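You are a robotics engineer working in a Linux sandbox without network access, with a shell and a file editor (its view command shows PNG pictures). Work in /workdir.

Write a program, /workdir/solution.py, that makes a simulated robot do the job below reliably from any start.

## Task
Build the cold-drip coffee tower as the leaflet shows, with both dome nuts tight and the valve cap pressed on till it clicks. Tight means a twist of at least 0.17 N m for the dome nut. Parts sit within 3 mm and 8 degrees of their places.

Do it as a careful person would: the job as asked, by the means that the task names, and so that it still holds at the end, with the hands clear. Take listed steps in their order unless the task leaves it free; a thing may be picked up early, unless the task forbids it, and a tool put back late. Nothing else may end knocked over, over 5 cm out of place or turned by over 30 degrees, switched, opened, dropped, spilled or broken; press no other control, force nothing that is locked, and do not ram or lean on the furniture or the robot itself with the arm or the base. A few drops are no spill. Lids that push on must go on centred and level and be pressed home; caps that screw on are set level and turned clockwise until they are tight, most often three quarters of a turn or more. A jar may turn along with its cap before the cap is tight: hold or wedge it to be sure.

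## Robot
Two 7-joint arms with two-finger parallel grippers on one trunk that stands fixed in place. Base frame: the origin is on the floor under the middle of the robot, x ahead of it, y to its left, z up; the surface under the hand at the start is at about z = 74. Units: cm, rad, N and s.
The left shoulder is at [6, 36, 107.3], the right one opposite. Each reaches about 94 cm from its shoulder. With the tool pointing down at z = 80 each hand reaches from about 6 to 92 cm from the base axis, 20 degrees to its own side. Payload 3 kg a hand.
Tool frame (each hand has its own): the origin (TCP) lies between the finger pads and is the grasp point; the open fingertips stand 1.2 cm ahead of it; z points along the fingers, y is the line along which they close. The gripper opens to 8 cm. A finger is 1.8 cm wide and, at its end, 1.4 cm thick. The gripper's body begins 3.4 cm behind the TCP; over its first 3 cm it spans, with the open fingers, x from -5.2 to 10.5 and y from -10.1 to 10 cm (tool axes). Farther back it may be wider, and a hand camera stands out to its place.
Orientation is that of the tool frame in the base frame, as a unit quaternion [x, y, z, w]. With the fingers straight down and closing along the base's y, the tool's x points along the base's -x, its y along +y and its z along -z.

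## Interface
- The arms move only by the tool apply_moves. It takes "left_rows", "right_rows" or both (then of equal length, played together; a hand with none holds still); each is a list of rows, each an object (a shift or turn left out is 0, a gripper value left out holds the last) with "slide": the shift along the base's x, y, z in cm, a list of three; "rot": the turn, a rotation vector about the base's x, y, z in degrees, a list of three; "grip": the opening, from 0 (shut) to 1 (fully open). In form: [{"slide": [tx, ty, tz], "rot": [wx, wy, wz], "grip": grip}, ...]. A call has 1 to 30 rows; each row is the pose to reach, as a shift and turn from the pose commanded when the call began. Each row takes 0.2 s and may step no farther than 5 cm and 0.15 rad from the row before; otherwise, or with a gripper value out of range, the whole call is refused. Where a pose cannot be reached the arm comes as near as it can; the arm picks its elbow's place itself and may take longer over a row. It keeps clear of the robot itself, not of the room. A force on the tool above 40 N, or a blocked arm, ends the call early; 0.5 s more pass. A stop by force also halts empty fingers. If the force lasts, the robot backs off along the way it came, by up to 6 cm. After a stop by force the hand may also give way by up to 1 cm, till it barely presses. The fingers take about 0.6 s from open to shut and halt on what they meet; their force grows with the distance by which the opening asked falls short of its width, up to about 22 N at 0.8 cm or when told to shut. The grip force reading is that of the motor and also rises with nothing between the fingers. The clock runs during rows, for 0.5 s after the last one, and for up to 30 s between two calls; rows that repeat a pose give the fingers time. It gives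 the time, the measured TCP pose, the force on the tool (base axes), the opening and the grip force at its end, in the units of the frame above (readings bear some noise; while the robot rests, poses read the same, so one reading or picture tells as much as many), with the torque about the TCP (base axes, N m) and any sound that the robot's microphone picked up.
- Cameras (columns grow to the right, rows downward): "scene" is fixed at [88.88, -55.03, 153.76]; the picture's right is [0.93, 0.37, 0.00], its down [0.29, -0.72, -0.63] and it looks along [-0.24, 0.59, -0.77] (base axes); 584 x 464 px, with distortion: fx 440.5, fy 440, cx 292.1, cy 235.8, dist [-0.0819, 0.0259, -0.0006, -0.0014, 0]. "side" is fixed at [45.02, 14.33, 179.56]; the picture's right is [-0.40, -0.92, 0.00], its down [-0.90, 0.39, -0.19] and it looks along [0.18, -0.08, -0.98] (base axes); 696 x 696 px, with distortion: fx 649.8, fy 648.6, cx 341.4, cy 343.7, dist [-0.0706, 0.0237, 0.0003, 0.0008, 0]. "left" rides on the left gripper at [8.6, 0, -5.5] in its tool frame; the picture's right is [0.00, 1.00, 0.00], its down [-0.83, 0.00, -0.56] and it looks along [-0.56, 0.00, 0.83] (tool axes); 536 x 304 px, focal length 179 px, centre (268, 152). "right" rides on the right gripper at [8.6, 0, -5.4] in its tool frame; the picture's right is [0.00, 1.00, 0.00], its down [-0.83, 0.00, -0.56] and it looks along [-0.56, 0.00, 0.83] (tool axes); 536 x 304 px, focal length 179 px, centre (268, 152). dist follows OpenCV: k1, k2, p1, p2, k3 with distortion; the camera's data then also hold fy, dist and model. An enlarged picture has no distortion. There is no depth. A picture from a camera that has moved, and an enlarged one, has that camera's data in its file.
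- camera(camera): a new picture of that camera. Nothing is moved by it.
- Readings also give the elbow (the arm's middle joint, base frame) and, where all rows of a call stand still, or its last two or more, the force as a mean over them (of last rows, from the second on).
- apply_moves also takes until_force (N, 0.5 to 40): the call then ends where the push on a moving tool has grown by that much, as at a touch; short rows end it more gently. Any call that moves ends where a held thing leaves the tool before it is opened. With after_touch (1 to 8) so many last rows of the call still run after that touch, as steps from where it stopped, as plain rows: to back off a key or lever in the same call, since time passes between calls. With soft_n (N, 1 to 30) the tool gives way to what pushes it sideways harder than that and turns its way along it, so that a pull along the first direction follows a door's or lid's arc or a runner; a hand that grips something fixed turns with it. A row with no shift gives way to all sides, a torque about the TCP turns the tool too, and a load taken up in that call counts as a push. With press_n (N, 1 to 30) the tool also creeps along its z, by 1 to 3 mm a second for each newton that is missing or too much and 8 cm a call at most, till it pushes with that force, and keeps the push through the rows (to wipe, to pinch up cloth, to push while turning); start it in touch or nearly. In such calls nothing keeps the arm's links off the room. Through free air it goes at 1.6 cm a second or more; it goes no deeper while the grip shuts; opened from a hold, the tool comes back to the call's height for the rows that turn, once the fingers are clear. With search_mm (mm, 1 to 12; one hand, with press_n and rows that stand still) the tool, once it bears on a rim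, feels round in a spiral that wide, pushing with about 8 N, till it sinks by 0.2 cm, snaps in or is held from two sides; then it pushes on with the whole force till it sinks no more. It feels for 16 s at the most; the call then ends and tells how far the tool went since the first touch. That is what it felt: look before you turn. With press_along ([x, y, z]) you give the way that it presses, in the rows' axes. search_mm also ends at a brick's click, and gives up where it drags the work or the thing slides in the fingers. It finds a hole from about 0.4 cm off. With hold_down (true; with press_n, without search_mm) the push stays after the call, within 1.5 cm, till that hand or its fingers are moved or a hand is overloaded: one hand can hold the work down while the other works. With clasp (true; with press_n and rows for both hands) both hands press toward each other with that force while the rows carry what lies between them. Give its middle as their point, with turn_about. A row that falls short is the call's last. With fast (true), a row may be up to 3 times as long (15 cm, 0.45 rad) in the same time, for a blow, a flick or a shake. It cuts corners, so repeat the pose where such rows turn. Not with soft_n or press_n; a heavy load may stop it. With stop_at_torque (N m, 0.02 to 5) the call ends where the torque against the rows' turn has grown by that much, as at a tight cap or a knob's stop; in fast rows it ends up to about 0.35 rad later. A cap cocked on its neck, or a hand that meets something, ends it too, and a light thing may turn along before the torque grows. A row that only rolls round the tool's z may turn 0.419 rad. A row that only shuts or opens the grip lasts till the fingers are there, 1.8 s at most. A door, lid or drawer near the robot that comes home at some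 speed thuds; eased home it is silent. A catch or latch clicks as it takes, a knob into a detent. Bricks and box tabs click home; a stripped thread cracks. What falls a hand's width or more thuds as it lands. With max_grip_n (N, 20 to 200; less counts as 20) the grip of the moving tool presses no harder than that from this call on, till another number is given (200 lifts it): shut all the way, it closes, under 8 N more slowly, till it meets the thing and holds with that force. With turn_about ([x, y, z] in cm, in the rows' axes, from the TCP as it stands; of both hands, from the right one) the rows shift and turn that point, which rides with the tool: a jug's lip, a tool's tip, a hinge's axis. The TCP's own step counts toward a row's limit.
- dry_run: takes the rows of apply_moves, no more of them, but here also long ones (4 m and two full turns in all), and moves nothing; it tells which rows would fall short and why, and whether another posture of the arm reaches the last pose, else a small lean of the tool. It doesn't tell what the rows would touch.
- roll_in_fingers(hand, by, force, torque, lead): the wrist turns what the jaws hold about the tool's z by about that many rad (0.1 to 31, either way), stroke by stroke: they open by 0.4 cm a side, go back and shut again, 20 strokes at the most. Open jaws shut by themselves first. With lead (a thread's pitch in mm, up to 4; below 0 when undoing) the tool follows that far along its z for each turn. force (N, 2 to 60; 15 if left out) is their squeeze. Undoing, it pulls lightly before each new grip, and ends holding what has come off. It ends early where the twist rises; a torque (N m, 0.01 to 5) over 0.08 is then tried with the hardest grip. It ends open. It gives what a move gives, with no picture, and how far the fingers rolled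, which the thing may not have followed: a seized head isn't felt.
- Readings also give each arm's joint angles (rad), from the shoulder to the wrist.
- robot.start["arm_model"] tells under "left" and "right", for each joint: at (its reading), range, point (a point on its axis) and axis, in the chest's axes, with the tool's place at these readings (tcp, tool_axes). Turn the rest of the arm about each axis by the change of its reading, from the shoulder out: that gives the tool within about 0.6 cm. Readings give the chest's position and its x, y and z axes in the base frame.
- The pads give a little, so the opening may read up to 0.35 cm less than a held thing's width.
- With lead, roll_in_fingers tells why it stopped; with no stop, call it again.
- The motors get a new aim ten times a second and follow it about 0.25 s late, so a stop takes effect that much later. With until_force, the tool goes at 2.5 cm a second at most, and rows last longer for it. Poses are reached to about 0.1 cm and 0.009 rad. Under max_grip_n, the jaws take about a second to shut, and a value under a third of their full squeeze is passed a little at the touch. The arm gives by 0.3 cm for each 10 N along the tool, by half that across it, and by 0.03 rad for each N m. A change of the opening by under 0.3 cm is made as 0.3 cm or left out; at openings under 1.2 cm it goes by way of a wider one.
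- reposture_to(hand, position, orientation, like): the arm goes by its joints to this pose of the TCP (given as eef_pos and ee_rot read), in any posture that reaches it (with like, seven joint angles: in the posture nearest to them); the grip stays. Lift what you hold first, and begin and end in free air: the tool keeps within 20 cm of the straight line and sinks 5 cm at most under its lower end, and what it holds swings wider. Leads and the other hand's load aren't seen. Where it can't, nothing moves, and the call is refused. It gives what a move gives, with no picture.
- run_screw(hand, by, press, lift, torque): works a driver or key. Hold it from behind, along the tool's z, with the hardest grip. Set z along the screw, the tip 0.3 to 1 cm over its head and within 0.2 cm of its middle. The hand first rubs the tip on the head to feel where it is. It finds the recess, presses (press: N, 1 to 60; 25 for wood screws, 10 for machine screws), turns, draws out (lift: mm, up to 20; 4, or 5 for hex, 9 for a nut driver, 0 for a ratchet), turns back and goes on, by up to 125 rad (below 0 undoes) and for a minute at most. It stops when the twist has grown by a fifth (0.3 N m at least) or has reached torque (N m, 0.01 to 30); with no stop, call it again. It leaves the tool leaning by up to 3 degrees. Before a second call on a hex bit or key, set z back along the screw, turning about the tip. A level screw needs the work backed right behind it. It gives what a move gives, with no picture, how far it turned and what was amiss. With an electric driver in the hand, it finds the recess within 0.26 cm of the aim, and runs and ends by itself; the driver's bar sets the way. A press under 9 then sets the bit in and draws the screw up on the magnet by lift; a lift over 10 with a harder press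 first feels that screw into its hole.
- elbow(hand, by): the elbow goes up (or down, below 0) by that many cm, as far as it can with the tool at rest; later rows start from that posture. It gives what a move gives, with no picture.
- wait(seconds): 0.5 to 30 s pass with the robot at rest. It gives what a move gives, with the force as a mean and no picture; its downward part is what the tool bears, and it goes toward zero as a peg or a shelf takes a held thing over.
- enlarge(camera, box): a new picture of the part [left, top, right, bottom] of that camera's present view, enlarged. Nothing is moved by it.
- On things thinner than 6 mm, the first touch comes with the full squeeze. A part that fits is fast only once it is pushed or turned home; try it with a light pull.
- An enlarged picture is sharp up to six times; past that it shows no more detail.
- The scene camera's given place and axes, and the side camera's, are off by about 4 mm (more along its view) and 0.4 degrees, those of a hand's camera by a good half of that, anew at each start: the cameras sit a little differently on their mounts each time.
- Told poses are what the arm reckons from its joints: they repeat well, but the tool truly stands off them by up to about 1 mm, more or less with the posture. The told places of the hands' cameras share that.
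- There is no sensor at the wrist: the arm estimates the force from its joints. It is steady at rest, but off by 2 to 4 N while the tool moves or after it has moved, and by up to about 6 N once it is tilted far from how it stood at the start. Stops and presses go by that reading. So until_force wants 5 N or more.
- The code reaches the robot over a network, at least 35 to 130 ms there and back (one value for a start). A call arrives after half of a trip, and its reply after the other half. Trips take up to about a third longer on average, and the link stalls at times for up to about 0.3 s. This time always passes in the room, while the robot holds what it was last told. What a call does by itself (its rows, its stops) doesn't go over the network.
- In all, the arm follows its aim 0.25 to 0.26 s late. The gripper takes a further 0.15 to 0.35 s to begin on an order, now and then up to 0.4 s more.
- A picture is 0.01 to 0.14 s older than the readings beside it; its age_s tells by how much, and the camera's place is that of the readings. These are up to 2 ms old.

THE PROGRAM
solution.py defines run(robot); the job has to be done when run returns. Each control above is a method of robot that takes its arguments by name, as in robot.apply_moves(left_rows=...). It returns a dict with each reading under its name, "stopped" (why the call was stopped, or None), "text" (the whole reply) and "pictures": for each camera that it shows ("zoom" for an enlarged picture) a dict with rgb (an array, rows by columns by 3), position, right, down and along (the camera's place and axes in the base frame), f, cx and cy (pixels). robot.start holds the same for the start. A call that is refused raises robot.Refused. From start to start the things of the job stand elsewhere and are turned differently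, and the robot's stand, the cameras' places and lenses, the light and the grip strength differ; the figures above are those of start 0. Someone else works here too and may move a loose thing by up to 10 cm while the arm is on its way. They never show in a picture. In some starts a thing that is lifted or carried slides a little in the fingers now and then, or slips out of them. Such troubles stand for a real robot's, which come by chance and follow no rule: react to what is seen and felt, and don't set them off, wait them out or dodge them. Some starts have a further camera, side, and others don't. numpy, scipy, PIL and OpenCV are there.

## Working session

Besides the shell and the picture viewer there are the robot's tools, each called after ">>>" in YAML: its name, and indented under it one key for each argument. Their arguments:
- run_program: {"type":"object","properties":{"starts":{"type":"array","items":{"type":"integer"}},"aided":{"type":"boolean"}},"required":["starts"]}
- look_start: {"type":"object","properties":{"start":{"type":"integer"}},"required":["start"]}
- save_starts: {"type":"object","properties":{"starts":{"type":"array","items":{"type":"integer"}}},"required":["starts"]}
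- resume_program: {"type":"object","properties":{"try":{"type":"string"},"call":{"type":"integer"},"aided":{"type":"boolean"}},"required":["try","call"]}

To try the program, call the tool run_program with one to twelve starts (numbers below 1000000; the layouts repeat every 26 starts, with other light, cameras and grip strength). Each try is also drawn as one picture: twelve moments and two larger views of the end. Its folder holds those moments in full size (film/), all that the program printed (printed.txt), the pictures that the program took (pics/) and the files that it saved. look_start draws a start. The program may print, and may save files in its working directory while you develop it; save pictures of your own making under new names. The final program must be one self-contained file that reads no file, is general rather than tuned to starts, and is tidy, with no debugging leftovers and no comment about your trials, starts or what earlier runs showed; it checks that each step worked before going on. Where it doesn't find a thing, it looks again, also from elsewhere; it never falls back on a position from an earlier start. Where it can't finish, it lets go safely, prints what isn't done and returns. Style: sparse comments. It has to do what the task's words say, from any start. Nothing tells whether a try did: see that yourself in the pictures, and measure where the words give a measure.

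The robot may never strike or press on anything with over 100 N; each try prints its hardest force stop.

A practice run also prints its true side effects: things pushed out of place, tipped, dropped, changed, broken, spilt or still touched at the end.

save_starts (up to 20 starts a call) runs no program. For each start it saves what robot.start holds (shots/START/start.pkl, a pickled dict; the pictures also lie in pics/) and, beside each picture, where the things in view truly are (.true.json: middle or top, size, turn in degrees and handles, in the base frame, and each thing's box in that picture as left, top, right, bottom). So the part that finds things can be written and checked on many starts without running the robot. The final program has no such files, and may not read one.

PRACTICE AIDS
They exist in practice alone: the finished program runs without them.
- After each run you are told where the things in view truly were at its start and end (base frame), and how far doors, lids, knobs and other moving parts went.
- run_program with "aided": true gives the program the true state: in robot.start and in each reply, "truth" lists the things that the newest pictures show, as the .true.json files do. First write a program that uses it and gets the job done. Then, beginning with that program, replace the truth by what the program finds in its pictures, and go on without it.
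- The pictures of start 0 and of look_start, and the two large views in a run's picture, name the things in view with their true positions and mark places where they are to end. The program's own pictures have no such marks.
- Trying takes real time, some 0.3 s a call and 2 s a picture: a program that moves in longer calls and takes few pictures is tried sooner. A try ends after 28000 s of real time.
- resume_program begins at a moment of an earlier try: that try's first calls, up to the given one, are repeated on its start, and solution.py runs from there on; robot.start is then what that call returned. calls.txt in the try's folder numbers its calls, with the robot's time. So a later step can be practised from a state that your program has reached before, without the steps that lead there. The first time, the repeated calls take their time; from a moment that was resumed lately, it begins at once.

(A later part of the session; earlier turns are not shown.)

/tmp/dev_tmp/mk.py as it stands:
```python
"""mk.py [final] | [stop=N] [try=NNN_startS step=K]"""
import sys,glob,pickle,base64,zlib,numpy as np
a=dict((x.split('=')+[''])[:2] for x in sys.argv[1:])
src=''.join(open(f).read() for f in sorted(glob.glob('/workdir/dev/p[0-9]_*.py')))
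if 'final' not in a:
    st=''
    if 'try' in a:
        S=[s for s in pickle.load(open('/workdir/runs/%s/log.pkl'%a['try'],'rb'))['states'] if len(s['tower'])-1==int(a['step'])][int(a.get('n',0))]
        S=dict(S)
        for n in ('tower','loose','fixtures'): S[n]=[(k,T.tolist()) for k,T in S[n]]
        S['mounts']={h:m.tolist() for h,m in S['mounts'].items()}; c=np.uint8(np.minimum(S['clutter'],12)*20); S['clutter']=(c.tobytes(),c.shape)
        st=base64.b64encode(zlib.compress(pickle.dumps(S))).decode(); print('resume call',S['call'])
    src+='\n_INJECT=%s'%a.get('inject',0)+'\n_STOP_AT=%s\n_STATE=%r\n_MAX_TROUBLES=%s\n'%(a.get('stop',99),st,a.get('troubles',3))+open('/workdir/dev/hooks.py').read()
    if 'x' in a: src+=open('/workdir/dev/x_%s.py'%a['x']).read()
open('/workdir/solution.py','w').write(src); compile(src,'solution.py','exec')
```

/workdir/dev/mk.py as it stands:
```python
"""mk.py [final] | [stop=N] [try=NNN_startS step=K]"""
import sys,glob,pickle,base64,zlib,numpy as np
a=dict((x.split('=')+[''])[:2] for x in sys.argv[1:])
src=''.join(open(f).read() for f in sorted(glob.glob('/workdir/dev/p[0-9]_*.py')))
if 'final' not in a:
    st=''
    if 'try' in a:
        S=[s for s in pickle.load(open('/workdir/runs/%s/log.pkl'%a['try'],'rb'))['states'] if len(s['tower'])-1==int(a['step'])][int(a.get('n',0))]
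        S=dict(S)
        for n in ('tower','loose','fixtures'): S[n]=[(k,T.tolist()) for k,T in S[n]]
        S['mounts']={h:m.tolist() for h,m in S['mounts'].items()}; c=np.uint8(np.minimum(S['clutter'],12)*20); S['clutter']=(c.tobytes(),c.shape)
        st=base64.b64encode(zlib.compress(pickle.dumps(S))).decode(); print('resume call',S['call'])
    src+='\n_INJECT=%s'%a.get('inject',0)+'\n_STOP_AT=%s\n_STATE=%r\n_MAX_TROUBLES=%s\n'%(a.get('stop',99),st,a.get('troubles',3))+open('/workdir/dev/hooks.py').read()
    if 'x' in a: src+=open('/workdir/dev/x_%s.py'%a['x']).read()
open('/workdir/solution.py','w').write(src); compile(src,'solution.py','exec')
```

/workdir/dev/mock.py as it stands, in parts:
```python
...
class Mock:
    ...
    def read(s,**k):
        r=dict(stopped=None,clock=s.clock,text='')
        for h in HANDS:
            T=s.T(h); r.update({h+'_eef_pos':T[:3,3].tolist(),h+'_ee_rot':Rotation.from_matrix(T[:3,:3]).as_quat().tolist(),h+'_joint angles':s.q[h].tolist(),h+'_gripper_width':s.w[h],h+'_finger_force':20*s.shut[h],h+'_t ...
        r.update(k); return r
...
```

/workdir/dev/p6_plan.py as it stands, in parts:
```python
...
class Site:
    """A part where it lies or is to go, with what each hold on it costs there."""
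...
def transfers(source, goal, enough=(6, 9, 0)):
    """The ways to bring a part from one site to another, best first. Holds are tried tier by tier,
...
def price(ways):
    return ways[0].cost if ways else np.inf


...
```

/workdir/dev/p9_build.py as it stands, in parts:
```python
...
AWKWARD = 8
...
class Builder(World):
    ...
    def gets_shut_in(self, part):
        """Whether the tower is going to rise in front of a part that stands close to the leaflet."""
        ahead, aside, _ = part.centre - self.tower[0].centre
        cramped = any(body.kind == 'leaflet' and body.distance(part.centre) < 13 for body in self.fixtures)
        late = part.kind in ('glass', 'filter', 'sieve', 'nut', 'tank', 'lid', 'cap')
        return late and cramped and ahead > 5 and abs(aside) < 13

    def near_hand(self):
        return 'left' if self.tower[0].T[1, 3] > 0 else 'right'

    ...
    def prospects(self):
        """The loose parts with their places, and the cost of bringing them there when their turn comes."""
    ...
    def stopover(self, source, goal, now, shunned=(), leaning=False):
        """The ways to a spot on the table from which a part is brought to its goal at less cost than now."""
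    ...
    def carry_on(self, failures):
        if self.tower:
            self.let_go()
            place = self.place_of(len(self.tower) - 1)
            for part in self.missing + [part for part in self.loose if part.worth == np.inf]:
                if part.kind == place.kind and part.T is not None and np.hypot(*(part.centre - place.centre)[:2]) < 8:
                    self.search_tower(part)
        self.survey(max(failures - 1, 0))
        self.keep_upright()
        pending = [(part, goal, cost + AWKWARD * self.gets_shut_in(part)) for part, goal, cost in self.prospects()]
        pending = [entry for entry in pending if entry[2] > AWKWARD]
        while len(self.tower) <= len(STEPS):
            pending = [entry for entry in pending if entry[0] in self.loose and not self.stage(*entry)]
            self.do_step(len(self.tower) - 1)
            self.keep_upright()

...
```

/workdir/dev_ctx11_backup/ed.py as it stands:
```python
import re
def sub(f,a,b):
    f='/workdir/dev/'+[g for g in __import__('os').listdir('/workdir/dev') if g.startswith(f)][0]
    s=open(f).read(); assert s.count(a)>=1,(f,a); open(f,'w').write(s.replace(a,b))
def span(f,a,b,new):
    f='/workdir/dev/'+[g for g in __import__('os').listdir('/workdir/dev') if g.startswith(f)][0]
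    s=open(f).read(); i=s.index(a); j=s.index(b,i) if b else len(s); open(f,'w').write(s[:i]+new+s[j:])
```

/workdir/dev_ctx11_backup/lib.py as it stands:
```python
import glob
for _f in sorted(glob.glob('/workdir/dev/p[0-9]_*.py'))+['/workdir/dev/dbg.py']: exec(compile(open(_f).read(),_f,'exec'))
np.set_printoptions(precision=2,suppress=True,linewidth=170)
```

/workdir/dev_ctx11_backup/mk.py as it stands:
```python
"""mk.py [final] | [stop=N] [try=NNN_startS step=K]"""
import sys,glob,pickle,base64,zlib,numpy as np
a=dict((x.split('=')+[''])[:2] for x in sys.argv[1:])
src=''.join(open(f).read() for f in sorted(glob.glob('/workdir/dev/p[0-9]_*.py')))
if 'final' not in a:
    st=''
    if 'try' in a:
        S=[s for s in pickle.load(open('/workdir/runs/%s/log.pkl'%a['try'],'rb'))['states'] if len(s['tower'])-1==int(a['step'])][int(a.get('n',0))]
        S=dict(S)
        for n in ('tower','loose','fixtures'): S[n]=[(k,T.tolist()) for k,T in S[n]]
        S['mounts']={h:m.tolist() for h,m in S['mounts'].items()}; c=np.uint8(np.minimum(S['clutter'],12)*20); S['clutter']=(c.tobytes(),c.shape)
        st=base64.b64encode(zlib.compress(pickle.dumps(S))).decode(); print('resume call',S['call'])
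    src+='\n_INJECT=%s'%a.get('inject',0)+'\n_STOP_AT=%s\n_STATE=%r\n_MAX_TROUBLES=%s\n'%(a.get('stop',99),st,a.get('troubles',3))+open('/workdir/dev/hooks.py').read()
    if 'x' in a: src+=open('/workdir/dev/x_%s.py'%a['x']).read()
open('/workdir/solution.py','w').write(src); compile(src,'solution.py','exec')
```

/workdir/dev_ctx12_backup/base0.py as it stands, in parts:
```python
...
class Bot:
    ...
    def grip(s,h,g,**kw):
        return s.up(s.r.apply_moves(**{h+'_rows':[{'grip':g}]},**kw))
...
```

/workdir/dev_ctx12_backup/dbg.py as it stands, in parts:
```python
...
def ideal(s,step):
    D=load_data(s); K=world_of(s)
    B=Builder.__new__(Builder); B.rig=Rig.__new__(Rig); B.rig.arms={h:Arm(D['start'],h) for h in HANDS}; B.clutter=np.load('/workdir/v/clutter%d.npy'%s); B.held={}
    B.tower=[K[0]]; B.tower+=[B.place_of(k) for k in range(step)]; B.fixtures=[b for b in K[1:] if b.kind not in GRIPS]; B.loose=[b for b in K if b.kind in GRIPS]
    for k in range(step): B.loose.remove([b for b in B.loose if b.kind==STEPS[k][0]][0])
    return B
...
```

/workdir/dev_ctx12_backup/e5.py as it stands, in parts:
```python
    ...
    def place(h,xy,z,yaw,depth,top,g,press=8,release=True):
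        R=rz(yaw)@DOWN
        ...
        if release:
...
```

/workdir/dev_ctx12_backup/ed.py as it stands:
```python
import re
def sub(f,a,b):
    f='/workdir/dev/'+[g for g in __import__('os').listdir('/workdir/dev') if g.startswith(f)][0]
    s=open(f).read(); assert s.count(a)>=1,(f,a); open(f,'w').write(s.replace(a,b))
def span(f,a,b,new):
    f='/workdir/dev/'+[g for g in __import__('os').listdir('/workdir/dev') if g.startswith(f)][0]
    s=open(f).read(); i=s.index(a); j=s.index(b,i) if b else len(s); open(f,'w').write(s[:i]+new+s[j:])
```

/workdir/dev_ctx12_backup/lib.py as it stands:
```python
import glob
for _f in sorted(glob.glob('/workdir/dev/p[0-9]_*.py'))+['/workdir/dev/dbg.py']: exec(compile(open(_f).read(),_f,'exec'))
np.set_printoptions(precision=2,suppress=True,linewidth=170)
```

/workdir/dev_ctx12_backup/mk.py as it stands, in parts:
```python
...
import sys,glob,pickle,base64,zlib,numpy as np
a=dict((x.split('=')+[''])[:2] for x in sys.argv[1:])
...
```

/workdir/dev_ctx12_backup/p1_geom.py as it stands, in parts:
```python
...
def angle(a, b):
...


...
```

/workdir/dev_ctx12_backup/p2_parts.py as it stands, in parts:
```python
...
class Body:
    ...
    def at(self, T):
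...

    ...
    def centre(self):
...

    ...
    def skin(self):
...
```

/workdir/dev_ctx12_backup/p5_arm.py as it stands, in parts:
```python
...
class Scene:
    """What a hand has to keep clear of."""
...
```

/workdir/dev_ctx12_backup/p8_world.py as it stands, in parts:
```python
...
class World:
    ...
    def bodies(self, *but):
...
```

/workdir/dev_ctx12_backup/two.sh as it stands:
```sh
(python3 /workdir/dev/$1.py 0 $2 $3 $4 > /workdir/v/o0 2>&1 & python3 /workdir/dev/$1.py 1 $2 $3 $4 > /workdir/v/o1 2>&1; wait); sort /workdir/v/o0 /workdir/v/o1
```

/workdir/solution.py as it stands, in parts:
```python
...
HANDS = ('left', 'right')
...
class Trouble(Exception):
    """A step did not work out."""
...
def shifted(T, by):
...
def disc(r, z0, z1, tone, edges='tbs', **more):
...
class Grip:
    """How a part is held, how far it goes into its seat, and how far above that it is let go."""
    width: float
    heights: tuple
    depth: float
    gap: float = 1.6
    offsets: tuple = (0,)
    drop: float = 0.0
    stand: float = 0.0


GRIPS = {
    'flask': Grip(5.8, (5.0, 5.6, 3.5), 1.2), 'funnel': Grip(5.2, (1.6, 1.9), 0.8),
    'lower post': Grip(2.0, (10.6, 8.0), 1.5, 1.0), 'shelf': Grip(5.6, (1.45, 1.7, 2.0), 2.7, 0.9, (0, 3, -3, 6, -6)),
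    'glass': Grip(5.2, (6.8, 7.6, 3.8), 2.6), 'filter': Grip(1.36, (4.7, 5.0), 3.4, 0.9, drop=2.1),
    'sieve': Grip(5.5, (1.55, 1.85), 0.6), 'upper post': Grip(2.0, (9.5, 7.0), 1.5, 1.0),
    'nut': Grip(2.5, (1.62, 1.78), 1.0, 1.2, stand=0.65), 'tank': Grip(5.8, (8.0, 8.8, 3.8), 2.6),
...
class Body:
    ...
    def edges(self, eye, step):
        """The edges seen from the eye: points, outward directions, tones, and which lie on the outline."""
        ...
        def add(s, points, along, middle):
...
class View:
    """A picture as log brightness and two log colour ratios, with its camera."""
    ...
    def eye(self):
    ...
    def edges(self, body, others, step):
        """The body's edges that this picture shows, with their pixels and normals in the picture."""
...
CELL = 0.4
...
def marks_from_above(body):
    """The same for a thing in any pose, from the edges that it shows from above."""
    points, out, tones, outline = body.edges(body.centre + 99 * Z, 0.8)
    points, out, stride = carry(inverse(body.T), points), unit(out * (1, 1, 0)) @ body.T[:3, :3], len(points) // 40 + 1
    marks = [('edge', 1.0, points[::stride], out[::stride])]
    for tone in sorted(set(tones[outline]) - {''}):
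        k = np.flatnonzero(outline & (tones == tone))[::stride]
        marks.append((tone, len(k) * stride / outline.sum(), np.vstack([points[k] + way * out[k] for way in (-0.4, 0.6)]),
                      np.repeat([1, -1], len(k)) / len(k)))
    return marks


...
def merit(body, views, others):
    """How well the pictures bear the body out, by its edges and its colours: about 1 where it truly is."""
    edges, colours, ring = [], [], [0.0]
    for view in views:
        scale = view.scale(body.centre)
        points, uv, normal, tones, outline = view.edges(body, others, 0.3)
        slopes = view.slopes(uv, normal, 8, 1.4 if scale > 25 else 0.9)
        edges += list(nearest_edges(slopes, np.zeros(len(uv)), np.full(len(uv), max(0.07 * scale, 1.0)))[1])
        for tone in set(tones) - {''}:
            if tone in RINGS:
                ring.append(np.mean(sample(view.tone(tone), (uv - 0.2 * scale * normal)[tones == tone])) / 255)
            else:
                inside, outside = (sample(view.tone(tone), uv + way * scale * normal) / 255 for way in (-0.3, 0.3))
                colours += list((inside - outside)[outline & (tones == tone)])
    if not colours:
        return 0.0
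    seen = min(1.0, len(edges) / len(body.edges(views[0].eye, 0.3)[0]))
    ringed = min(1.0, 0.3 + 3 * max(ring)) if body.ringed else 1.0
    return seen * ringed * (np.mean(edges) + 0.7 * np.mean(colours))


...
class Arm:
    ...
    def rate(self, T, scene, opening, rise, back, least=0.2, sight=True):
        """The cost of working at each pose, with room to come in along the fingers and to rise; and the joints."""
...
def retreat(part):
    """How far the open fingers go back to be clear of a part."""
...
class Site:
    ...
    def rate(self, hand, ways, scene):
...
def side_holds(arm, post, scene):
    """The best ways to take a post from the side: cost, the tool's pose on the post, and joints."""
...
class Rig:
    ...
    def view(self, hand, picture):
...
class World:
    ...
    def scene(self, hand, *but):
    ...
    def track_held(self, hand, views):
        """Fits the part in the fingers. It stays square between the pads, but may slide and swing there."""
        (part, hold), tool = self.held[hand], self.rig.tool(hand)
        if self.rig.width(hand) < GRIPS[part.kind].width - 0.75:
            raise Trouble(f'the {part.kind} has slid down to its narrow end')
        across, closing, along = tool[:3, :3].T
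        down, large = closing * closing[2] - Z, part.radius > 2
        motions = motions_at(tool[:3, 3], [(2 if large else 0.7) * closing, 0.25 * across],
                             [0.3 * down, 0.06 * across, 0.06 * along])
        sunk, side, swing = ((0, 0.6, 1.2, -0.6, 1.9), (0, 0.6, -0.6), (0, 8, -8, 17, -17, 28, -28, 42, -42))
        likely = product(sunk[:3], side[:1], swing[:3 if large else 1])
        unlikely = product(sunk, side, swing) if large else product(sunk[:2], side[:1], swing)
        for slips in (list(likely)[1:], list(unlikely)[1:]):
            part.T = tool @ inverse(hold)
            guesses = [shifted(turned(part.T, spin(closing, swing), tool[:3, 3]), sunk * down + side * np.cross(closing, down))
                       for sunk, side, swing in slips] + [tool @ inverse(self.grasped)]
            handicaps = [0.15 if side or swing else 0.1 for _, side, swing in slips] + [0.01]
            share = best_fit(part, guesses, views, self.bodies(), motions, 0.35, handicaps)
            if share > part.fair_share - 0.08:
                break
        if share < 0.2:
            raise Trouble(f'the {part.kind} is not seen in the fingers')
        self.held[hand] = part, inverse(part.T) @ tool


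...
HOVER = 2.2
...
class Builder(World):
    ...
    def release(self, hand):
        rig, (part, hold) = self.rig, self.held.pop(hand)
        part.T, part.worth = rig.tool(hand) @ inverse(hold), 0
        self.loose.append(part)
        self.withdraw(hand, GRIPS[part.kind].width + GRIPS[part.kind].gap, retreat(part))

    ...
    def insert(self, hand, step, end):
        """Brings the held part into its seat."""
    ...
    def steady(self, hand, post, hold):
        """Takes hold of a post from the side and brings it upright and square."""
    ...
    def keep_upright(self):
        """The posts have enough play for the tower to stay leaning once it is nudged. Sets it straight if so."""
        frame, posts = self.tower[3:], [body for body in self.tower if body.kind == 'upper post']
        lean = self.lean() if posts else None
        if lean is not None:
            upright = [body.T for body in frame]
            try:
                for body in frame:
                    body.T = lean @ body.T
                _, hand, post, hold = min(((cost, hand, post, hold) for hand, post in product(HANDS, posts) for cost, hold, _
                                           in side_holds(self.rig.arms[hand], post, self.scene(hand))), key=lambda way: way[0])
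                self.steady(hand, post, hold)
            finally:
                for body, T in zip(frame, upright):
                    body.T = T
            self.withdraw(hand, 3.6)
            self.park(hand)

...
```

```bash
cd /workdir; export OMP_NUM_THREADS=1 OPENBLAS_NUM_THREADS=1; cat > /tmp/e.py <<'EOF'
exec(open('/workdir/dev/ed.py').read())
sub('p9','''        pending = [(part, goal, cost + AWKWARD * self.gets_shut_in(part)) for part, goal, cost in self.prospects()]
        pending = [entry for entry in pending if entry[2] > AWKWARD]
''','''        pending = [(part, goal, max(cost, AWKWARD)) for part, goal, cost in self.prospects()
                   if cost > AWKWARD or self.gets_shut_in(part)]
''')
span('p9','''        late = part.kind in''','''    def near_hand''','''        late = part.kind in ('glass', 'filter', 'sieve', 'nut', 'tank', 'lid', 'cap')
        return late and len(self.tower) < 5 and cramped and ahead > 5 and abs(aside) < 13

''')
EOF
python3 /tmp/e.py; cat > dev/t36.py <<'EOF'
exec(open('/workdir/dev/lib.py').read())
for s in (3,4,5,9,10,13,14,15,16)[int(sys.argv[1])::2]:
    B=ideal(s,0); B.area=cv2.convexHull(np.float32(np.vstack([b.skin() for b in B.bodies() if b.kind!='leaflet'])[:,:2]))
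    for p,g,c in B.prospects():
        if c<=8 and B.gets_shut_in(p):
            W=B.stopover(Site(B.rig.arms,p,Scene(B.bodies(p),clutter=B.clutter)),g,8); e=p.at(W[0].end)
            print('%02d'%s,p.kind,p.centre.round(),'->',e.centre.round(1),'tilt %d'%angle(e.T[:3,2],Z),'cost %.1f'%W[0].cost,'shut',B.gets_shut_in(e),'base',B.tower[0].centre[:2].round(),'then %.1f'%price(transfers(Site(B.rig.arms,e,g.scene),g)))
EOF
sh dev/two.sh t36; cat dev/p3_view.py
```

```text
03 tank [78. -7. 79.] -> [69.9 21.5 79.7] tilt 0 cost 1.9 shut False base [57. -3.] then 0.3
04 tank [75.  2. 79.] -> [70.  26.5 79.7] tilt 0 cost 0.3 shut False base [64. -2.] then 0.3
05 tank [78. -2. 79.] -> [70.  26.4 79.7] tilt 0 cost 0.8 shut False base [65. -1.] then 0.3
09 tank [76. -6. 79.] -> [70.  26.5 79.7] tilt 0 cost 1.0 shut False base [62.  2.] then 0.3
10 tank [81.  7. 80.] -> [80.9 16.4 79.7] tilt 0 cost 0.8 shut False base [63. -3.] then 0.3
13 sieve [ 80. -15.  75.] -> [50.  -2.  74.7] tilt 0 cost 1.5 shut False base [ 61. -15.] then 1.2
13 tank [81. -3. 79.] -> [75.  16.5 79.7] tilt 0 cost 2.0 shut False base [ 61. -15.] then 0.8
14 glass [81.  4. 78.] -> [75.  21.5 79.1] tilt 0 cost 1.3 shut False base [70. -5.] then 0.3
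15 sieve [ 78. -13.  75.] -> [59.   2.  74.7] tilt 0 cost 1.4 shut False base [47. -4.] then 2.9
16 sieve [78.  7. 75.] -> [61.  -6.  74.7] tilt 0 cost 1.8 shut False base [65. 15.] then 1.2


# ---------------------------------------------------------------- pictures

def sample(image, uv):
    flat = np.ascontiguousarray(uv, np.float32).reshape(-1, 2)
    rows = np.vstack([flat, np.zeros((1024 - len(flat) % 1024, 2), np.float32)]).reshape(-1, 1024, 2)
    values = cv2.remap(image, rows, None, cv2.INTER_LINEAR)
    return values.reshape((-1,) + image.shape[2:])[:len(flat)].reshape(uv.shape[:-1] + image.shape[2:])


def blur(image, sigma):
    return cv2.GaussianBlur(image, (0, 0), sigma)


def mosaic(wide, tiles):
    """Joins enlarged pictures, each brought to the exposure of the wide one."""
    (h, w), k = tiles[0]['rgb'].shape[:2], wide['f'] / tiles[0]['f']
    cx, cy = (max(tile[c] for tile in tiles) for c in ('cx', 'cy'))
    corners = [(round(cx - tile['cx']), round(cy - tile['cy'])) for tile in tiles]
    rgb = np.zeros((max(v for _, v in corners) + h, max(u for u, _ in corners) + w, 3), np.float32)
    for tile, (u, v) in zip(tiles, corners):
        to_wide = np.array([[k, 0, wide['cx'] - k * tile['cx']], [0, k, wide['cy'] - k * tile['cy']]])
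        same = cv2.warpAffine(wide['rgb'], to_wide, (w, h), flags=cv2.WARP_INVERSE_MAP | cv2.INTER_LINEAR)
        rgb[v:v + h, u:u + w] = tile['rgb'] * np.median((same + 1.0) / (tile['rgb'] + 1.0), (0, 1))
    return dict(tiles[0], rgb=rgb, cx=cx, cy=cy)


# Mean and spread of each material's colour, against that of the wooden table.
TONES = {
    'table': ((-0.08, 0.01, 0.0), (0.22, 0.07, 0.09)),
    'white': ((0.1, -0.3, 0.55), (0.45, 0.15, 0.18)),
    'grain': ((-0.15, -0.19, 0.38), (0.25, 0.09, 0.12)),
    'glass': ((-0.22, -0.2, 0.38), (0.2, 0.12, 0.2)),
    'black': ((-0.9, -0.28, 0.58), (0.35, 0.15, 0.25)),
    'dark': ((-0.95, 0.2, 0.15), (0.4, 0.18, 0.3)),
    'oak': ((-0.45, 0.2, 0.0), (0.3, 0.1, 0.13)),
    'brass': ((-0.4, 0.26, -0.85), (0.4, 0.2, 0.35)),
    'green': ((-0.65, -0.42, 0.2), (0.3, 0.14, 0.17)),
    'blue': ((-0.6, -0.62, 1.1), (0.3, 0.22, 0.3)),
    'red': ((-0.75, 0.45, 0.1), (0.35, 0.25, 0.35)),
}
WOOD = np.array([0.56, -0.83], np.float32)
LEVELS = np.float32(4096)


def likeness(image, mean, spread):
    return np.exp(np.square(image - np.float32(mean)) @ (-0.5 / np.square(np.float32(spread))))


class View:
    """A picture as log brightness and two log colour ratios, with its camera."""

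    def __init__(self, picture, mount=np.eye(4), screens=()):
        red, green, blue = np.moveaxis(np.log(picture['rgb'].astype(np.float32) + 16), 2, 0)
        self.image = np.int16(LEVELS * np.dstack([green, 2 * (red - green), 2 * (blue - green)]))
        self.told = pose(picture['position'], np.array([picture[k] for k in ('right', 'down', 'along')]).T)
        self.T = self.told @ mount
        self.f, self.centre = picture['f'], np.array([picture['cx'], picture['cy']]) - 0.5
        self.size = np.array(self.image.shape[1::-1])
        self.screens, self.slack, self.cache = screens, np.zeros((0, 6)), {}

    @property
    def eye(self):
        return self.T[:3, 3]

    def project(self, points):
        local = (points - self.eye) @ self.T[:3, :3]
        return self.centre + self.f * local[..., :2] / np.maximum(local[..., 2:], 1e-3)

    def shows(self, uv, margin=3):
        return np.all((uv > margin) & (uv < self.size - 1 - margin), -1)

    def scale(self, point):
        return self.f / max((point - self.eye) @ self.T[:3, 2], 1e-3)

    def on_plane(self, uv, z):
        rays = np.insert((uv - self.centre) / self.f, 2, 1, -1) @ self.T[:3, :3].T
        return self.eye + rays * (z - self.eye[2]) / np.minimum(rays[..., 2:], -1e-3)

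    def smooth(self, sigma):
        if sigma not in self.cache:
            self.cache[sigma] = blur(self.image, sigma)
        return self.cache[sigma]

    def tone(self, name):
        """How much each pixel looks like that material rather than like the table, from 0 to 255."""
        if name not in self.cache:
            small = cv2.resize(self.image, None, fx=1 / 8, fy=1 / 8, interpolation=cv2.INTER_AREA) / LEVELS
            weight = likeness(small[..., 1:], WOOD, (0.12, 0.12))[..., None] + 1e-6
            table = overall = np.sum(small * weight, (0, 1)) / weight.sum()
            for _ in range(4):
                weight = likeness(small - table, (0.1, 0, 0), (0.3, 0.09, 0.12))[..., None]
                table = (blur(small * weight, self.f / 70) + 0.03 * overall) / (
                    blur(weight, self.f / 70)[..., None] + 0.03)
            even = blur(self.image, 1.4) / LEVELS - cv2.resize(table, tuple(self.size))
            rival = likeness(even, *TONES['table']) + 0.06
            for tone, colour in TONES.items():
                like = likeness(even, *colour)
                self.cache[tone] = np.uint8(255 * like / (like + rival))
        return self.cache[name]

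    def cover(self, bodies):
        """For each pixel, the height of the topmost of these bodies there."""
        heights = np.zeros(self.size[::-1], np.float32)
        hulls = [(body.hull(replace(s, z0=z, z1=min(z + 3.5, s.z1)), grow=0.1), body)
                 for body in [*bodies, *self.screens] for s in body.solids for z in np.arange(s.z0, s.z1, 3.5)]
        for points, body in sorted(hulls, key=lambda pair: pair[0][:, 2].max()):
            if ((points - self.eye) @ self.T[:3, 2]).min() > 1:
                outline = cv2.convexHull(np.round(self.project(points)).astype(np.int32))
                cv2.fillConvexPoly(heights, outline, 0.0 if body.kind == 'leaflet' else points[:, 2].max())
        return heights

    def edges(self, body, others, step):
        """The body's edges that this picture shows, with their pixels and normals in the picture."""
        points, out, tone, outline = body.edges(self.eye, step)
        uv = self.project(points)
        keep = self.shows(uv)
        for other, grow in [(o, -0.04) for o in others] + [(o, 0.15) for o in self.screens]:
            keep &= ~other.hides(self.eye, points, grow)
        along = np.cross(out, unit(points - self.eye))
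        tangent = unit(self.project(points + 0.01 * along) - uv)
        normal = tangent[:, ::-1] * (1, -1)
        normal *= np.sign(np.sum(normal * (self.project(points + 0.01 * out) - uv), 1, keepdims=True))
        return points[keep], uv[keep], normal[keep], tone[keep], outline[keep]

    def slopes(self, uv, normal, reach, sigma):
        """Strength of the colour change along each normal, pixel by pixel."""
        steps = np.arange(-reach - 1, reach + 2)
        line = uv[:, None] + steps[:, None] * normal[:, None]
        side = 1.5 * normal[:, None, ::-1] * (1, -1)
        values = sum(sample(self.smooth(sigma), np.clip(line + k * side, 0, self.size - 1)) / (3 * LEVELS)
                     for k in (-1, 0, 1))
        return np.linalg.norm(values[:, 2:] - values[:, :-2], axis=2) * sigma


def nearest_edges(slopes, guess, width):
    """Per line: where the most telling edge near the guess lies, and how far to trust it."""
    reach = slopes.shape[1] // 2
    steps = np.arange(1 - reach, reach)
    left, middle, right = slopes[:, :-2], slopes[:, 1:-1], slopes[:, 2:]
    strength = middle ** 2 / (middle ** 2 + 0.09 ** 2) * ((middle >= left) & (middle > right))
    where = steps + 0.5 * (left - right) / np.minimum(left - 2 * middle + right, -1e-6)
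    trust = strength * np.exp(-0.5 * ((where - guess[:, None]) / width[:, None]) ** 2)
    best = np.arange(len(slopes)), np.argmax(trust * (1 + middle), 1)
    return where[best], trust[best]


def pixel_rates(view, points, normal, motions):
    """How far edge points move along their normals for each motion (turn, shift about the origin)."""
    moved = points[None] + 1e-3 * (np.cross(motions[:, None, :3], points[None]) + motions[:, None, 3:])
    return 1e3 * np.sum((view.project(moved) - view.project(points)) * normal, 2).T


def motions_at(point, turns=(), shifts=()):
    """Small motions, each one standard deviation long: turns in degrees about the point, and shifts."""
    return np.array([np.r_[np.radians(w), np.cross(point, np.radians(w))] for w in turns]
                    + [np.r_[0, 0, 0, d] for d in shifts])


def moved_by(T, motion):
    steps = 8
    step = pose(motion[3:] / steps + np.cross(motion[:3], motion[3:]) / (2 * steps ** 2),
                Rotation.from_rotvec(motion[:3] / steps).as_matrix())
    return np.linalg.matrix_power(step, steps) @ T


def solve_edges(rates, slopes, scale, start, reach):
    """Robust fit of the motions to the edges; the motions count in standard deviations."""
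    step = np.zeros(rates.shape[1])
    for width in np.geomspace(reach, 0.035, 7):
        width = np.maximum(width * scale, 0.8)
        where, trust = nearest_edges(slopes, rates @ step, width)
        weight = trust / np.maximum(0.12 * scale, 1.5 * width) ** 2
        normal = rates.T @ (rates * weight[:, None]) + np.eye(len(step))
        step = np.linalg.solve(normal, rates.T @ (weight * where) - start)
    return step, trust


def fit(body, views, others, motions, reach=0.25):
    """Moves the body till its edges lie on those in the pictures. Gives the share of them that does."""
    views = [copy(view) for view in views]
    slack = np.vstack([np.zeros((0, 6))] + [view.slack for view in views])
    total, share = np.zeros(len(motions) + len(slack)), 0.0
    for reach in (reach, min(reach, 0.12)):
        rows = []
        for view in views:
            scale = view.scale(body.centre)
            points, uv, normal, _, _ = view.edges(body, others, 0.2)
            if len(points):
                rates = pixel_rates(view, points, normal, np.vstack([motions, slack * view.slack.any()]))
                rows.append((rates, view.slopes(uv, normal, 30, 1.4 if scale > 25 else 0.9), np.full(len(uv), scale)))
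        if not rows:
            return 0.0
        step, trust = solve_edges(*(np.concatenate(part) for part in zip(*rows)), total, reach)
        total, share = total + step, trust.mean()
        body.T = moved_by(body.T, step[:len(motions)] @ motions)
        for view in views:
            view.T = moved_by(view.T, -step[len(motions):] @ slack * view.slack.any())
    return share


def best_fit(body, guesses, views, others, motions, reach, handicaps=0.06):
    """Fits the body from where it is thought to be and from other poses, which have to do better."""
    tries = [body.at(T) for T in [body.T] + guesses]
    shares = np.array([fit(seen, views, others, motions, reach) for seen in tries])
    best = np.argmax(shares - np.r_[0, np.broadcast_to(handicaps, len(guesses))])
    body.T = tries[best].T
    return shares[best]


def calibrate(base, views, others):
    """Finds how a camera sits on its mount from views of the base."""
    mount, total = np.eye(4), np.zeros(9)
    own = motions_at(np.zeros(3), 0.1 * np.eye(3), 0.08 * np.eye(3))
    motions = motions_at(base.centre, [Z], [0.6 * X, 0.6 * Y])
    for reach in (0.5, 0.25, 0.1):
        rows = []
        for view in views:
            view.T, scale = view.told @ mount, view.scale(base.centre)
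            points, uv, normal, _, _ = view.edges(base, others, 0.3)
            turns, shifts = own[:, :3] @ view.T[:3, :3].T, own[:, 3:] @ view.T[:3, :3].T
            both = np.vstack([motions, -np.c_[turns, shifts + np.cross(view.eye, turns)]])
            rows.append((pixel_rates(view, points, normal, both), view.slopes(uv, normal, 30, 0.9),
                         np.full(len(points), scale)))
        step, trust = solve_edges(*(np.concatenate(part) for part in zip(*rows)), total, reach)
        total += step
        base.T, mount = moved_by(base.T, step[:3] @ motions), mount @ moved_by(np.eye(4), step[3:] @ own)
    return mount, trust.mean()
```

```bash
cd /workdir; python3 dev/mk.py final; awk 'length>120 {print FILENAME": "FNR": "length": "$0}' dev/p[0-9]_*.py; python3 - <<'EOF'
import ast,re,collections
src=open('/workdir/solution.py').read(); t=ast.parse(src)
names=collections.Counter(re.findall(r'[A-Za-z_]\w*',src))
defs=set()
for n in ast.walk(t):
    if isinstance(n,(ast.FunctionDef,ast.ClassDef)): defs.add(n.name)
    if isinstance(n,ast.alias): defs.add(n.asname or n.name)
for n in t.body:
    if isinstance(n,ast.Assign):
        for x in ast.walk(n):
            if isinstance(x,ast.Name) and isinstance(x.ctx,ast.Store): defs.add(x.id)
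print('unused',[d for d in defs if names[d]<2])
for f in ast.walk(t):
    if isinstance(f,ast.FunctionDef):
        st={x.id for x in ast.walk(f) if isinstance(x,ast.Name) and isinstance(x.ctx,ast.Store)}|{a.arg for a in f.args.args}
        ld={x.id for x in ast.walk(f) if isinstance(x,ast.Name) and isinstance(x.ctx,ast.Load)}
        u=st-ld-{'_','self'}
        if u: print(f.name,u)
print(len(src.split('\n')),len(src))
EOF
```

```text
dev/p2_parts.py: 22: 122:     'nut': (disc(1.22, 0.04, 1.33, 'brass', 'o'), disc(0.9, 1.33, 1.55, 'brass', 'o'), disc(0.4, 1.55, 1.8, 'brass', '')),
dev/p4_find.py: 14: 128: LYING = {'glass': (55, 90), 'tank': (55, 90), 'needle': (88,), 'filter': (0, 112), 'lower post': (0, 90), 'upper post': (0, 90)}
dev/p4_find.py: 93: 122:         marks.append((tone, len(k) * stride / outline.sum(), np.vstack([points[k] + way * out[k] for way in (-0.4, 0.6)]),
dev/p4_find.py: 130: 126:             found.append((best[i, j], shifted(poses[scores[:, i, j].argmax()], [*stack.corner + CELL * np.array([i, j]), 0])))
dev/p4_find.py: 228: 123:     return len(feet) > 0 and gaps.min() > -0.4 and cv2.pointPolygonTest(cv2.convexHull(feet), body.centre[:2], True) > -1.2
dev/p6_plan.py: 81: 121:         cost, q = self.arms[hand].rate((self.part.T @ holds).reshape(-1, 4, 4), scene, grip.width + grip.gap, *self.room)
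dev/p6_plan.py: 204: 124:     return [T[np.argmin(cost + 3 * np.abs(q[:, 6] - roll))] for roll in np.linspace(*np.quantile(rolls, (0.1, 0.9)), count)]
dev/p8_world.py: 185: 127:             guesses = [shifted(turned(part.T, spin(closing, swing), tool[:3, 3]), sunk * down + side * np.cross(closing, down))
dev/p9_build.py: 41: 126:         site = self.rig.arms, place.at(shifted(place.T, grip.drop * Z)), scene, grip.depth + HOVER - grip.drop, retreat(place)
dev/p9_build.py: 368: 125:                 _, hand, post, hold = min(((cost, hand, post, hold) for hand, post in product(HANDS, posts) for cost, hold, _
dev/p9_build.py: 369: 127:                                            in side_holds(self.rig.arms[hand], post, self.scene(hand))), key=lambda way: way[0])
dev/p9_build.py: 431: 122:         """Looks at a part in its seat, from elsewhere if need be. Tells whether it is seen, and whether it sits right."""
unused ['on_plane', 'run']
merit {'points'}
2273 118190
```

```bash
cd /workdir; grep -n "on_plane" dev/*.py | cut -c1-80 | head; cat > /tmp/e.py <<'EOF'
exec(open('/workdir/dev/ed.py').read())
sub('p2',"disc(0.9, 1.33, 1.55, 'brass', 'o'), disc(0.4","disc(0.9, 1.33, 1.55, 'brass', 'o'),\n            disc(0.4")
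sub('p4',"'filter': (0, 112), 'lower post'","'filter': (0, 112),\n         'lower post'")
span('p4',"        marks.append((tone, len(k) * stride","    return marks","""        pairs = np.vstack([points[k] + way * out[k] for way in (-0.4, 0.6)])
        marks.append((tone, len(k) * stride / outline.sum(), pairs, np.repeat([1, -1], len(k)) / len(k)))
""")
sub('p4',"            found.append((best[i, j], shifted(poses[scores[:, i, j].argmax()], [*stack.corner + CELL * np.array([i, j]), 0])))",
"""            spot = np.r_[stack.corner + CELL * np.array([i, j]), 0]
            found.append((best[i, j], shifted(poses[scores[:, i, j].argmax()], spot)))""")
sub('p4',"    return len(feet) > 0 and gaps.min() > -0.4 and cv2.pointPolygonTest(cv2.convexHull(feet), body.centre[:2], True) > -1.2",
"""    if not len(feet) or gaps.min() <= -0.4:
        return False
    return cv2.pointPolygonTest(cv2.convexHull(feet), body.centre[:2], True) > -1.2""")
sub('p4',"        points, uv, normal, tones, outline = view.edges(body, others, 0.3)","        _, uv, normal, tones, outline = view.edges(body, others, 0.3)")
sub('p6',"        cost, q = self.arms[hand].rate((self.part.T @ holds).reshape(-1, 4, 4), scene, grip.width + grip.gap, *self.room)",
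"        cost, q = self.arms[hand].rate((self.part.T @ holds).reshape(-1, 4, 4), scene, grip.opening, *self.room)")
sub('p6',"    return [T[np.argmin(cost + 3 * np.abs(q[:, 6] - roll))] for roll in np.linspace(*np.quantile(rolls, (0.1, 0.9)), count)]",
"""    wanted = np.linspace(*np.quantile(rolls, (0.1, 0.9)), count)
    return [T[np.argmin(cost + 3 * np.abs(q[:, 6] - roll))] for roll in wanted]""")
sub('p2',"""    stand: float = 0.0
""","""    stand: float = 0.0

    @property
    def opening(self):
        return self.width + self.gap
""")
sub('p9',"grip.width + grip.gap","grip.opening")
sub('p9',"GRIPS[part.kind].width + GRIPS[part.kind].gap","GRIPS[part.kind].opening")
sub('p8',"sunk * down + side * np.cross(closing, down))","sunk * down + side * level)")
sub('p8',"""        down, large = closing * closing[2] - Z, part.radius > 2
""","""        down = closing * closing[2] - Z
        level, large = np.cross(closing, down), part.radius > 2
""")
sub('p9',"""        site = self.rig.arms, place.at(shifted(place.T, grip.drop * Z)), scene, grip.depth + HOVER - grip.drop, retreat(place)
""","""        released = place.at(shifted(place.T, grip.drop * Z))
        site = self.rig.arms, released, scene, grip.depth + HOVER - grip.drop, retreat(place)
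""")
span('p9',"                _, hand, post, hold = min(((cost","                self.steady(hand, post, hold)","""                ways = [(cost, hand, post, hold) for hand, post in product(HANDS, posts)
                        for cost, hold, _ in side_holds(self.rig.arms[hand], post, self.scene(hand))]
                if not ways:
                    raise Trouble('the tower leans, and no hand gets at its posts')
                _, hand, post, hold = min(ways, key=lambda way: way[0])
""")
sub('p9','Tells whether it is seen, and whether it sits right.','Tells whether it is seen and sits right.')
span('p3',"    def on_plane","    def smooth","")
EOF
python3 /tmp/e.py; cat >> dev/dbg.py <<'EOF'
def _on_plane(self, uv, z):
    rays = np.insert((uv - self.centre) / self.f, 2, 1, -1) @ self.T[:3, :3].T
    return self.eye + rays * (z - self.eye[2]) / np.minimum(rays[..., 2:], -1e-3)
View.on_plane=_on_plane
EOF
awk 'length>120 {print FILENAME": "FNR": "length": "$0}' dev/p[0-9]_*.py; python3 dev/mk.py final; grep -n "grip.gap" solution.py; sed -n '/def tighten/,/def clicked/p' solution.py
```

```text
dev/p3_view.py:77:    def on_plane(self, uv, z):
    def tighten(self, hand, end, post_held):
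        """Turns the nut down in strokes, till one after the other is stopped at once by its twist. A post that
        is not held would turn along: then the strokes are short, and press on it."""
        rig, start, (nut, hold) = self.rig, self.rig.tool(hand), self.held[hand]
        axis, lowest = (start @ inverse(hold))[:3, 3], min((end @ hold)[2, 3] - start[2, 3], 0)
        span, press = (170, {}) if post_held else (75, {'press_n': 11, 'press_along': [0, 0, -1]})
        forth = min(self.free_turn(hand, shifted(start, lowest * Z), axis, -1), span)
        back = min(self.free_turn(hand, shifted(start, lowest * Z), axis, 1), span - forth)
        if back + forth < 45:
            raise Trouble('there is no room to turn the nut')
        nut.T, nut.worth, at, total, firm = end, 0, 0.0, 0.0, 0
        self.loose.append(self.held.pop(hand)[0])

        def sweep(to, opening=None, step=7.0, **options):
            turns = np.r_[[at] * 3 * ('press_n' in options), np.linspace(at, to, int(abs(to - at) / step) + 2)[1:]]
            sunk = np.maximum(-0.05 - (total + (opening is None) * (at - turns)) / 3600, lowest)
            path = np.array([shifted(turned(start, spin(Z, turn), axis), z * Z) for turn, z in zip(turns, sunk)])
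            stopped = rig.play({hand: path}, opening, **options)
            return stopped, to + np.degrees(difference(path[-1], rig.tool(hand))[1][2])

        while total < THREAD + 900 and firm < (4 if total > THREAD else 10):
            stopped, reached = sweep(8 - forth, stop_at_torque=TIGHT, **press)
            firm = firm + 1 if stopped and at - reached < 40 else 0
            total, at = total + max(at - reached, 5), reached
            rig.jaws(hand, 3.7)
            at = sweep(back, 3.7)[1]
            if not 2.25 < rig.jaws(hand, 0) < 2.7:
                raise Trouble('the nut is not in the fingers')
        sweep(back - 37, step=3.0)
        self.withdraw(hand, 3.7, retreat(nut))

    def clicked(self, part):
```

```bash
cd /workdir && ls && cat dev/all.sh && wc -l solution.py
```

```text
bak
dev
dev_ctx10_backup
dev_ctx11_backup
dev_ctx12_backup
dev_ctx6_backup
dev_ctx9_backup
dev_drag_unused
pics
runs
shots
solution.py
start0
v
export OMP_NUM_THREADS=1 OPENBLAS_NUM_THREADS=1; (python3 dev/$1.py 0 1 2 3 4 5 6 7 8 9 > v/o1.txt 2>&1 &  python3 dev/$1.py 10 11 12 13 14 15 16 17 18 19 > v/o2.txt 2>&1; wait); cat v/o1.txt v/o2.txt | head -c 12000
2283 solution.py
```

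```bash
cd /workdir && export OMP_NUM_THREADS=1 OPENBLAS_NUM_THREADS=1 && python3 dev/mk.py troubles=16 | tail -3; timeout 570 sh dev/all.sh t8 | cut -c1-160 | head -60
```

```text
0 tower 17 sim 1063 real 25 nut r c6.2 lean 20/20 | t35 | t110 | nut l c3.2 lean 0/0 | t170 | t25
1 tower 17 sim 1062 real 24 glass l c7.6 lean 33/75 | nut r c6.6 lean 20/20 | t60 | t80 | nut r c6.7 lean 0/0 | t95 | t170
2 tower 17 sim 1061 real 25 nut r c3.7 lean 0/0 | t80 | t170 | nut r c4.8 lean 0/0 | t170 | t70
3 tower 17 sim 1158 real 26 tank l c1.9 lean 20/20 STAGE | cap r c3.6 lean 10/10 STAGE | nut r c4.4 lean 10/9 | t115 | t50 | nut r c7.4 lean 10/9 | t170 | t80
4 tower 17 sim 1131 real 26 tank l c0.3 lean 0/0 STAGE | nut r c4.0 lean 0/0 | t105 | t45 | nut l c6.2 lean 20/20 | t125 | t105
5 tower 17 sim 1128 real 23 tank l c0.8 lean 10/10 STAGE | nut r c4.0 lean 0/0 | t45 | t105 | nut l c5.8 lean 10/10 | t170 | t45
6 tower 17 sim 1111 real 28 tank l c6.2 lean 14/50 STAGE | nut l c6.6 lean 10/10 | t85 | t100 | nut l c6.3 lean 20/20 | t80 | t105
7 tower 17 sim 1116 real 22 tank l c5.8 lean 30/30 STAGE | nut r c4.3 lean 0/0 | t40 | t115 | nut r c6.3 lean 0/0 | t95 | t170
8 tower 17 sim 1162 real 74 nut r c3.2 lean 0/0 | t145 | t170 | nut r c9.2 lean 10/10 | t75 | t70
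9 tower 17 sim 1111 real 23 tank l c1.0 lean 10/10 STAGE | nut r c3.3 lean 0/0 | t170 | t140 | nut l c3.3 lean 0/0 | t170 | t30
10 tower 17 sim 1123 real 27 tank l c0.8 lean 10/10 STAGE | nut l c3.2 lean 0/0 | t105 | t170 | nut l c3.3 lean 0/0 | t130 | t170
11 tower 17 sim 1034 real 26 nut r c5.7 lean 10/9 | t65 | t105 | nut l c3.3 lean 0/0 | t170 | t150
12 tower 17 sim 1145 real 24 sieve l c3.1 lean 10/10 STAGE | tank l c8.6 lean 14/50 STAGE | nut r c4.3 lean 0/0 | t40 | t110 | nut l c3.4 lean 0/0 | t170 | t65
13 tower 17 sim 1195 real 25 sieve r c1.5 lean 0/0 STAGE | tank l c2.0 lean 20/20 STAGE | cap r c2.0 lean 0/0 STAGE | nut r c3.8 lean 0/0 | t105 | t45 | nut l c
14 tower 17 sim 1139 real 23 glass l c1.3 lean 10/10 STAGE | cap r c3.6 lean 10/10 STAGE | nut r c3.6 lean 0/0 | t115 | t35 | nut l c5.5 lean 10/10 | t80 | t65
15 tower 17 sim 1154 real 24 sieve r c1.4 lean 0/0 STAGE | nut r c3.8 lean 0/0 | t170 | t125 | nut r c6.3 lean 0/0 | t110 | t170
16 tower 17 sim 1212 real 27 glass l c7.3 lean 13/51 STAGE | sieve l c1.8 lean 0/0 STAGE | nut l c6.8 lean 0/0 | t170 | t90 | nut l c4.0 lean 10/10 | t170 | t75
17 tower 17 sim 1176 real 28 shelf r c5.7 lean 1/0 STAGE | tank l c8.1 lean 33/33 STAGE | nut l c6.2 lean 0/0 | t170 | t85 | nut l c5.3 lean 10/10 | t50 | t125
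18 tower 17 sim 1101 real 22 cap r c2.7 lean 10/10 STAGE | nut r c3.6 lean 0/0 | t115 | t35 | nut r c6.3 lean 0/0 | t110 | t170
19 tower 17 sim 1151 real 23 glass l c5.4 lean 0/35 STAGE | lid l c7.9 lean 30/30 STAGE | cap r c8.9 lean 45/24 STAGE | nut r c4.7 lean 10/10 | t55 | t120 | nut
```

```bash
cd /workdir && python3 dev/mk.py final | tail -3; wc -l solution.py; python3 -m py_compile solution.py && echo ok; grep -n "open(\|pickle\|truth\|import " solution.py | head -20; cp solution.py dev/final_A.py; rm -rf dev_ctx13_backup; cp -r dev dev_ctx13_backup
```

```text
2283 solution.py
ok
2:from collections import Counter
3:from contextlib import suppress
4:from copy import copy
5:from dataclasses import dataclass, replace
6:from functools import cache
7:from itertools import accumulate, product
9:import cv2
10:import numpy as np
11:from scipy.spatial.distance import cdist
12:from scipy.spatial.transform import Rotation
```

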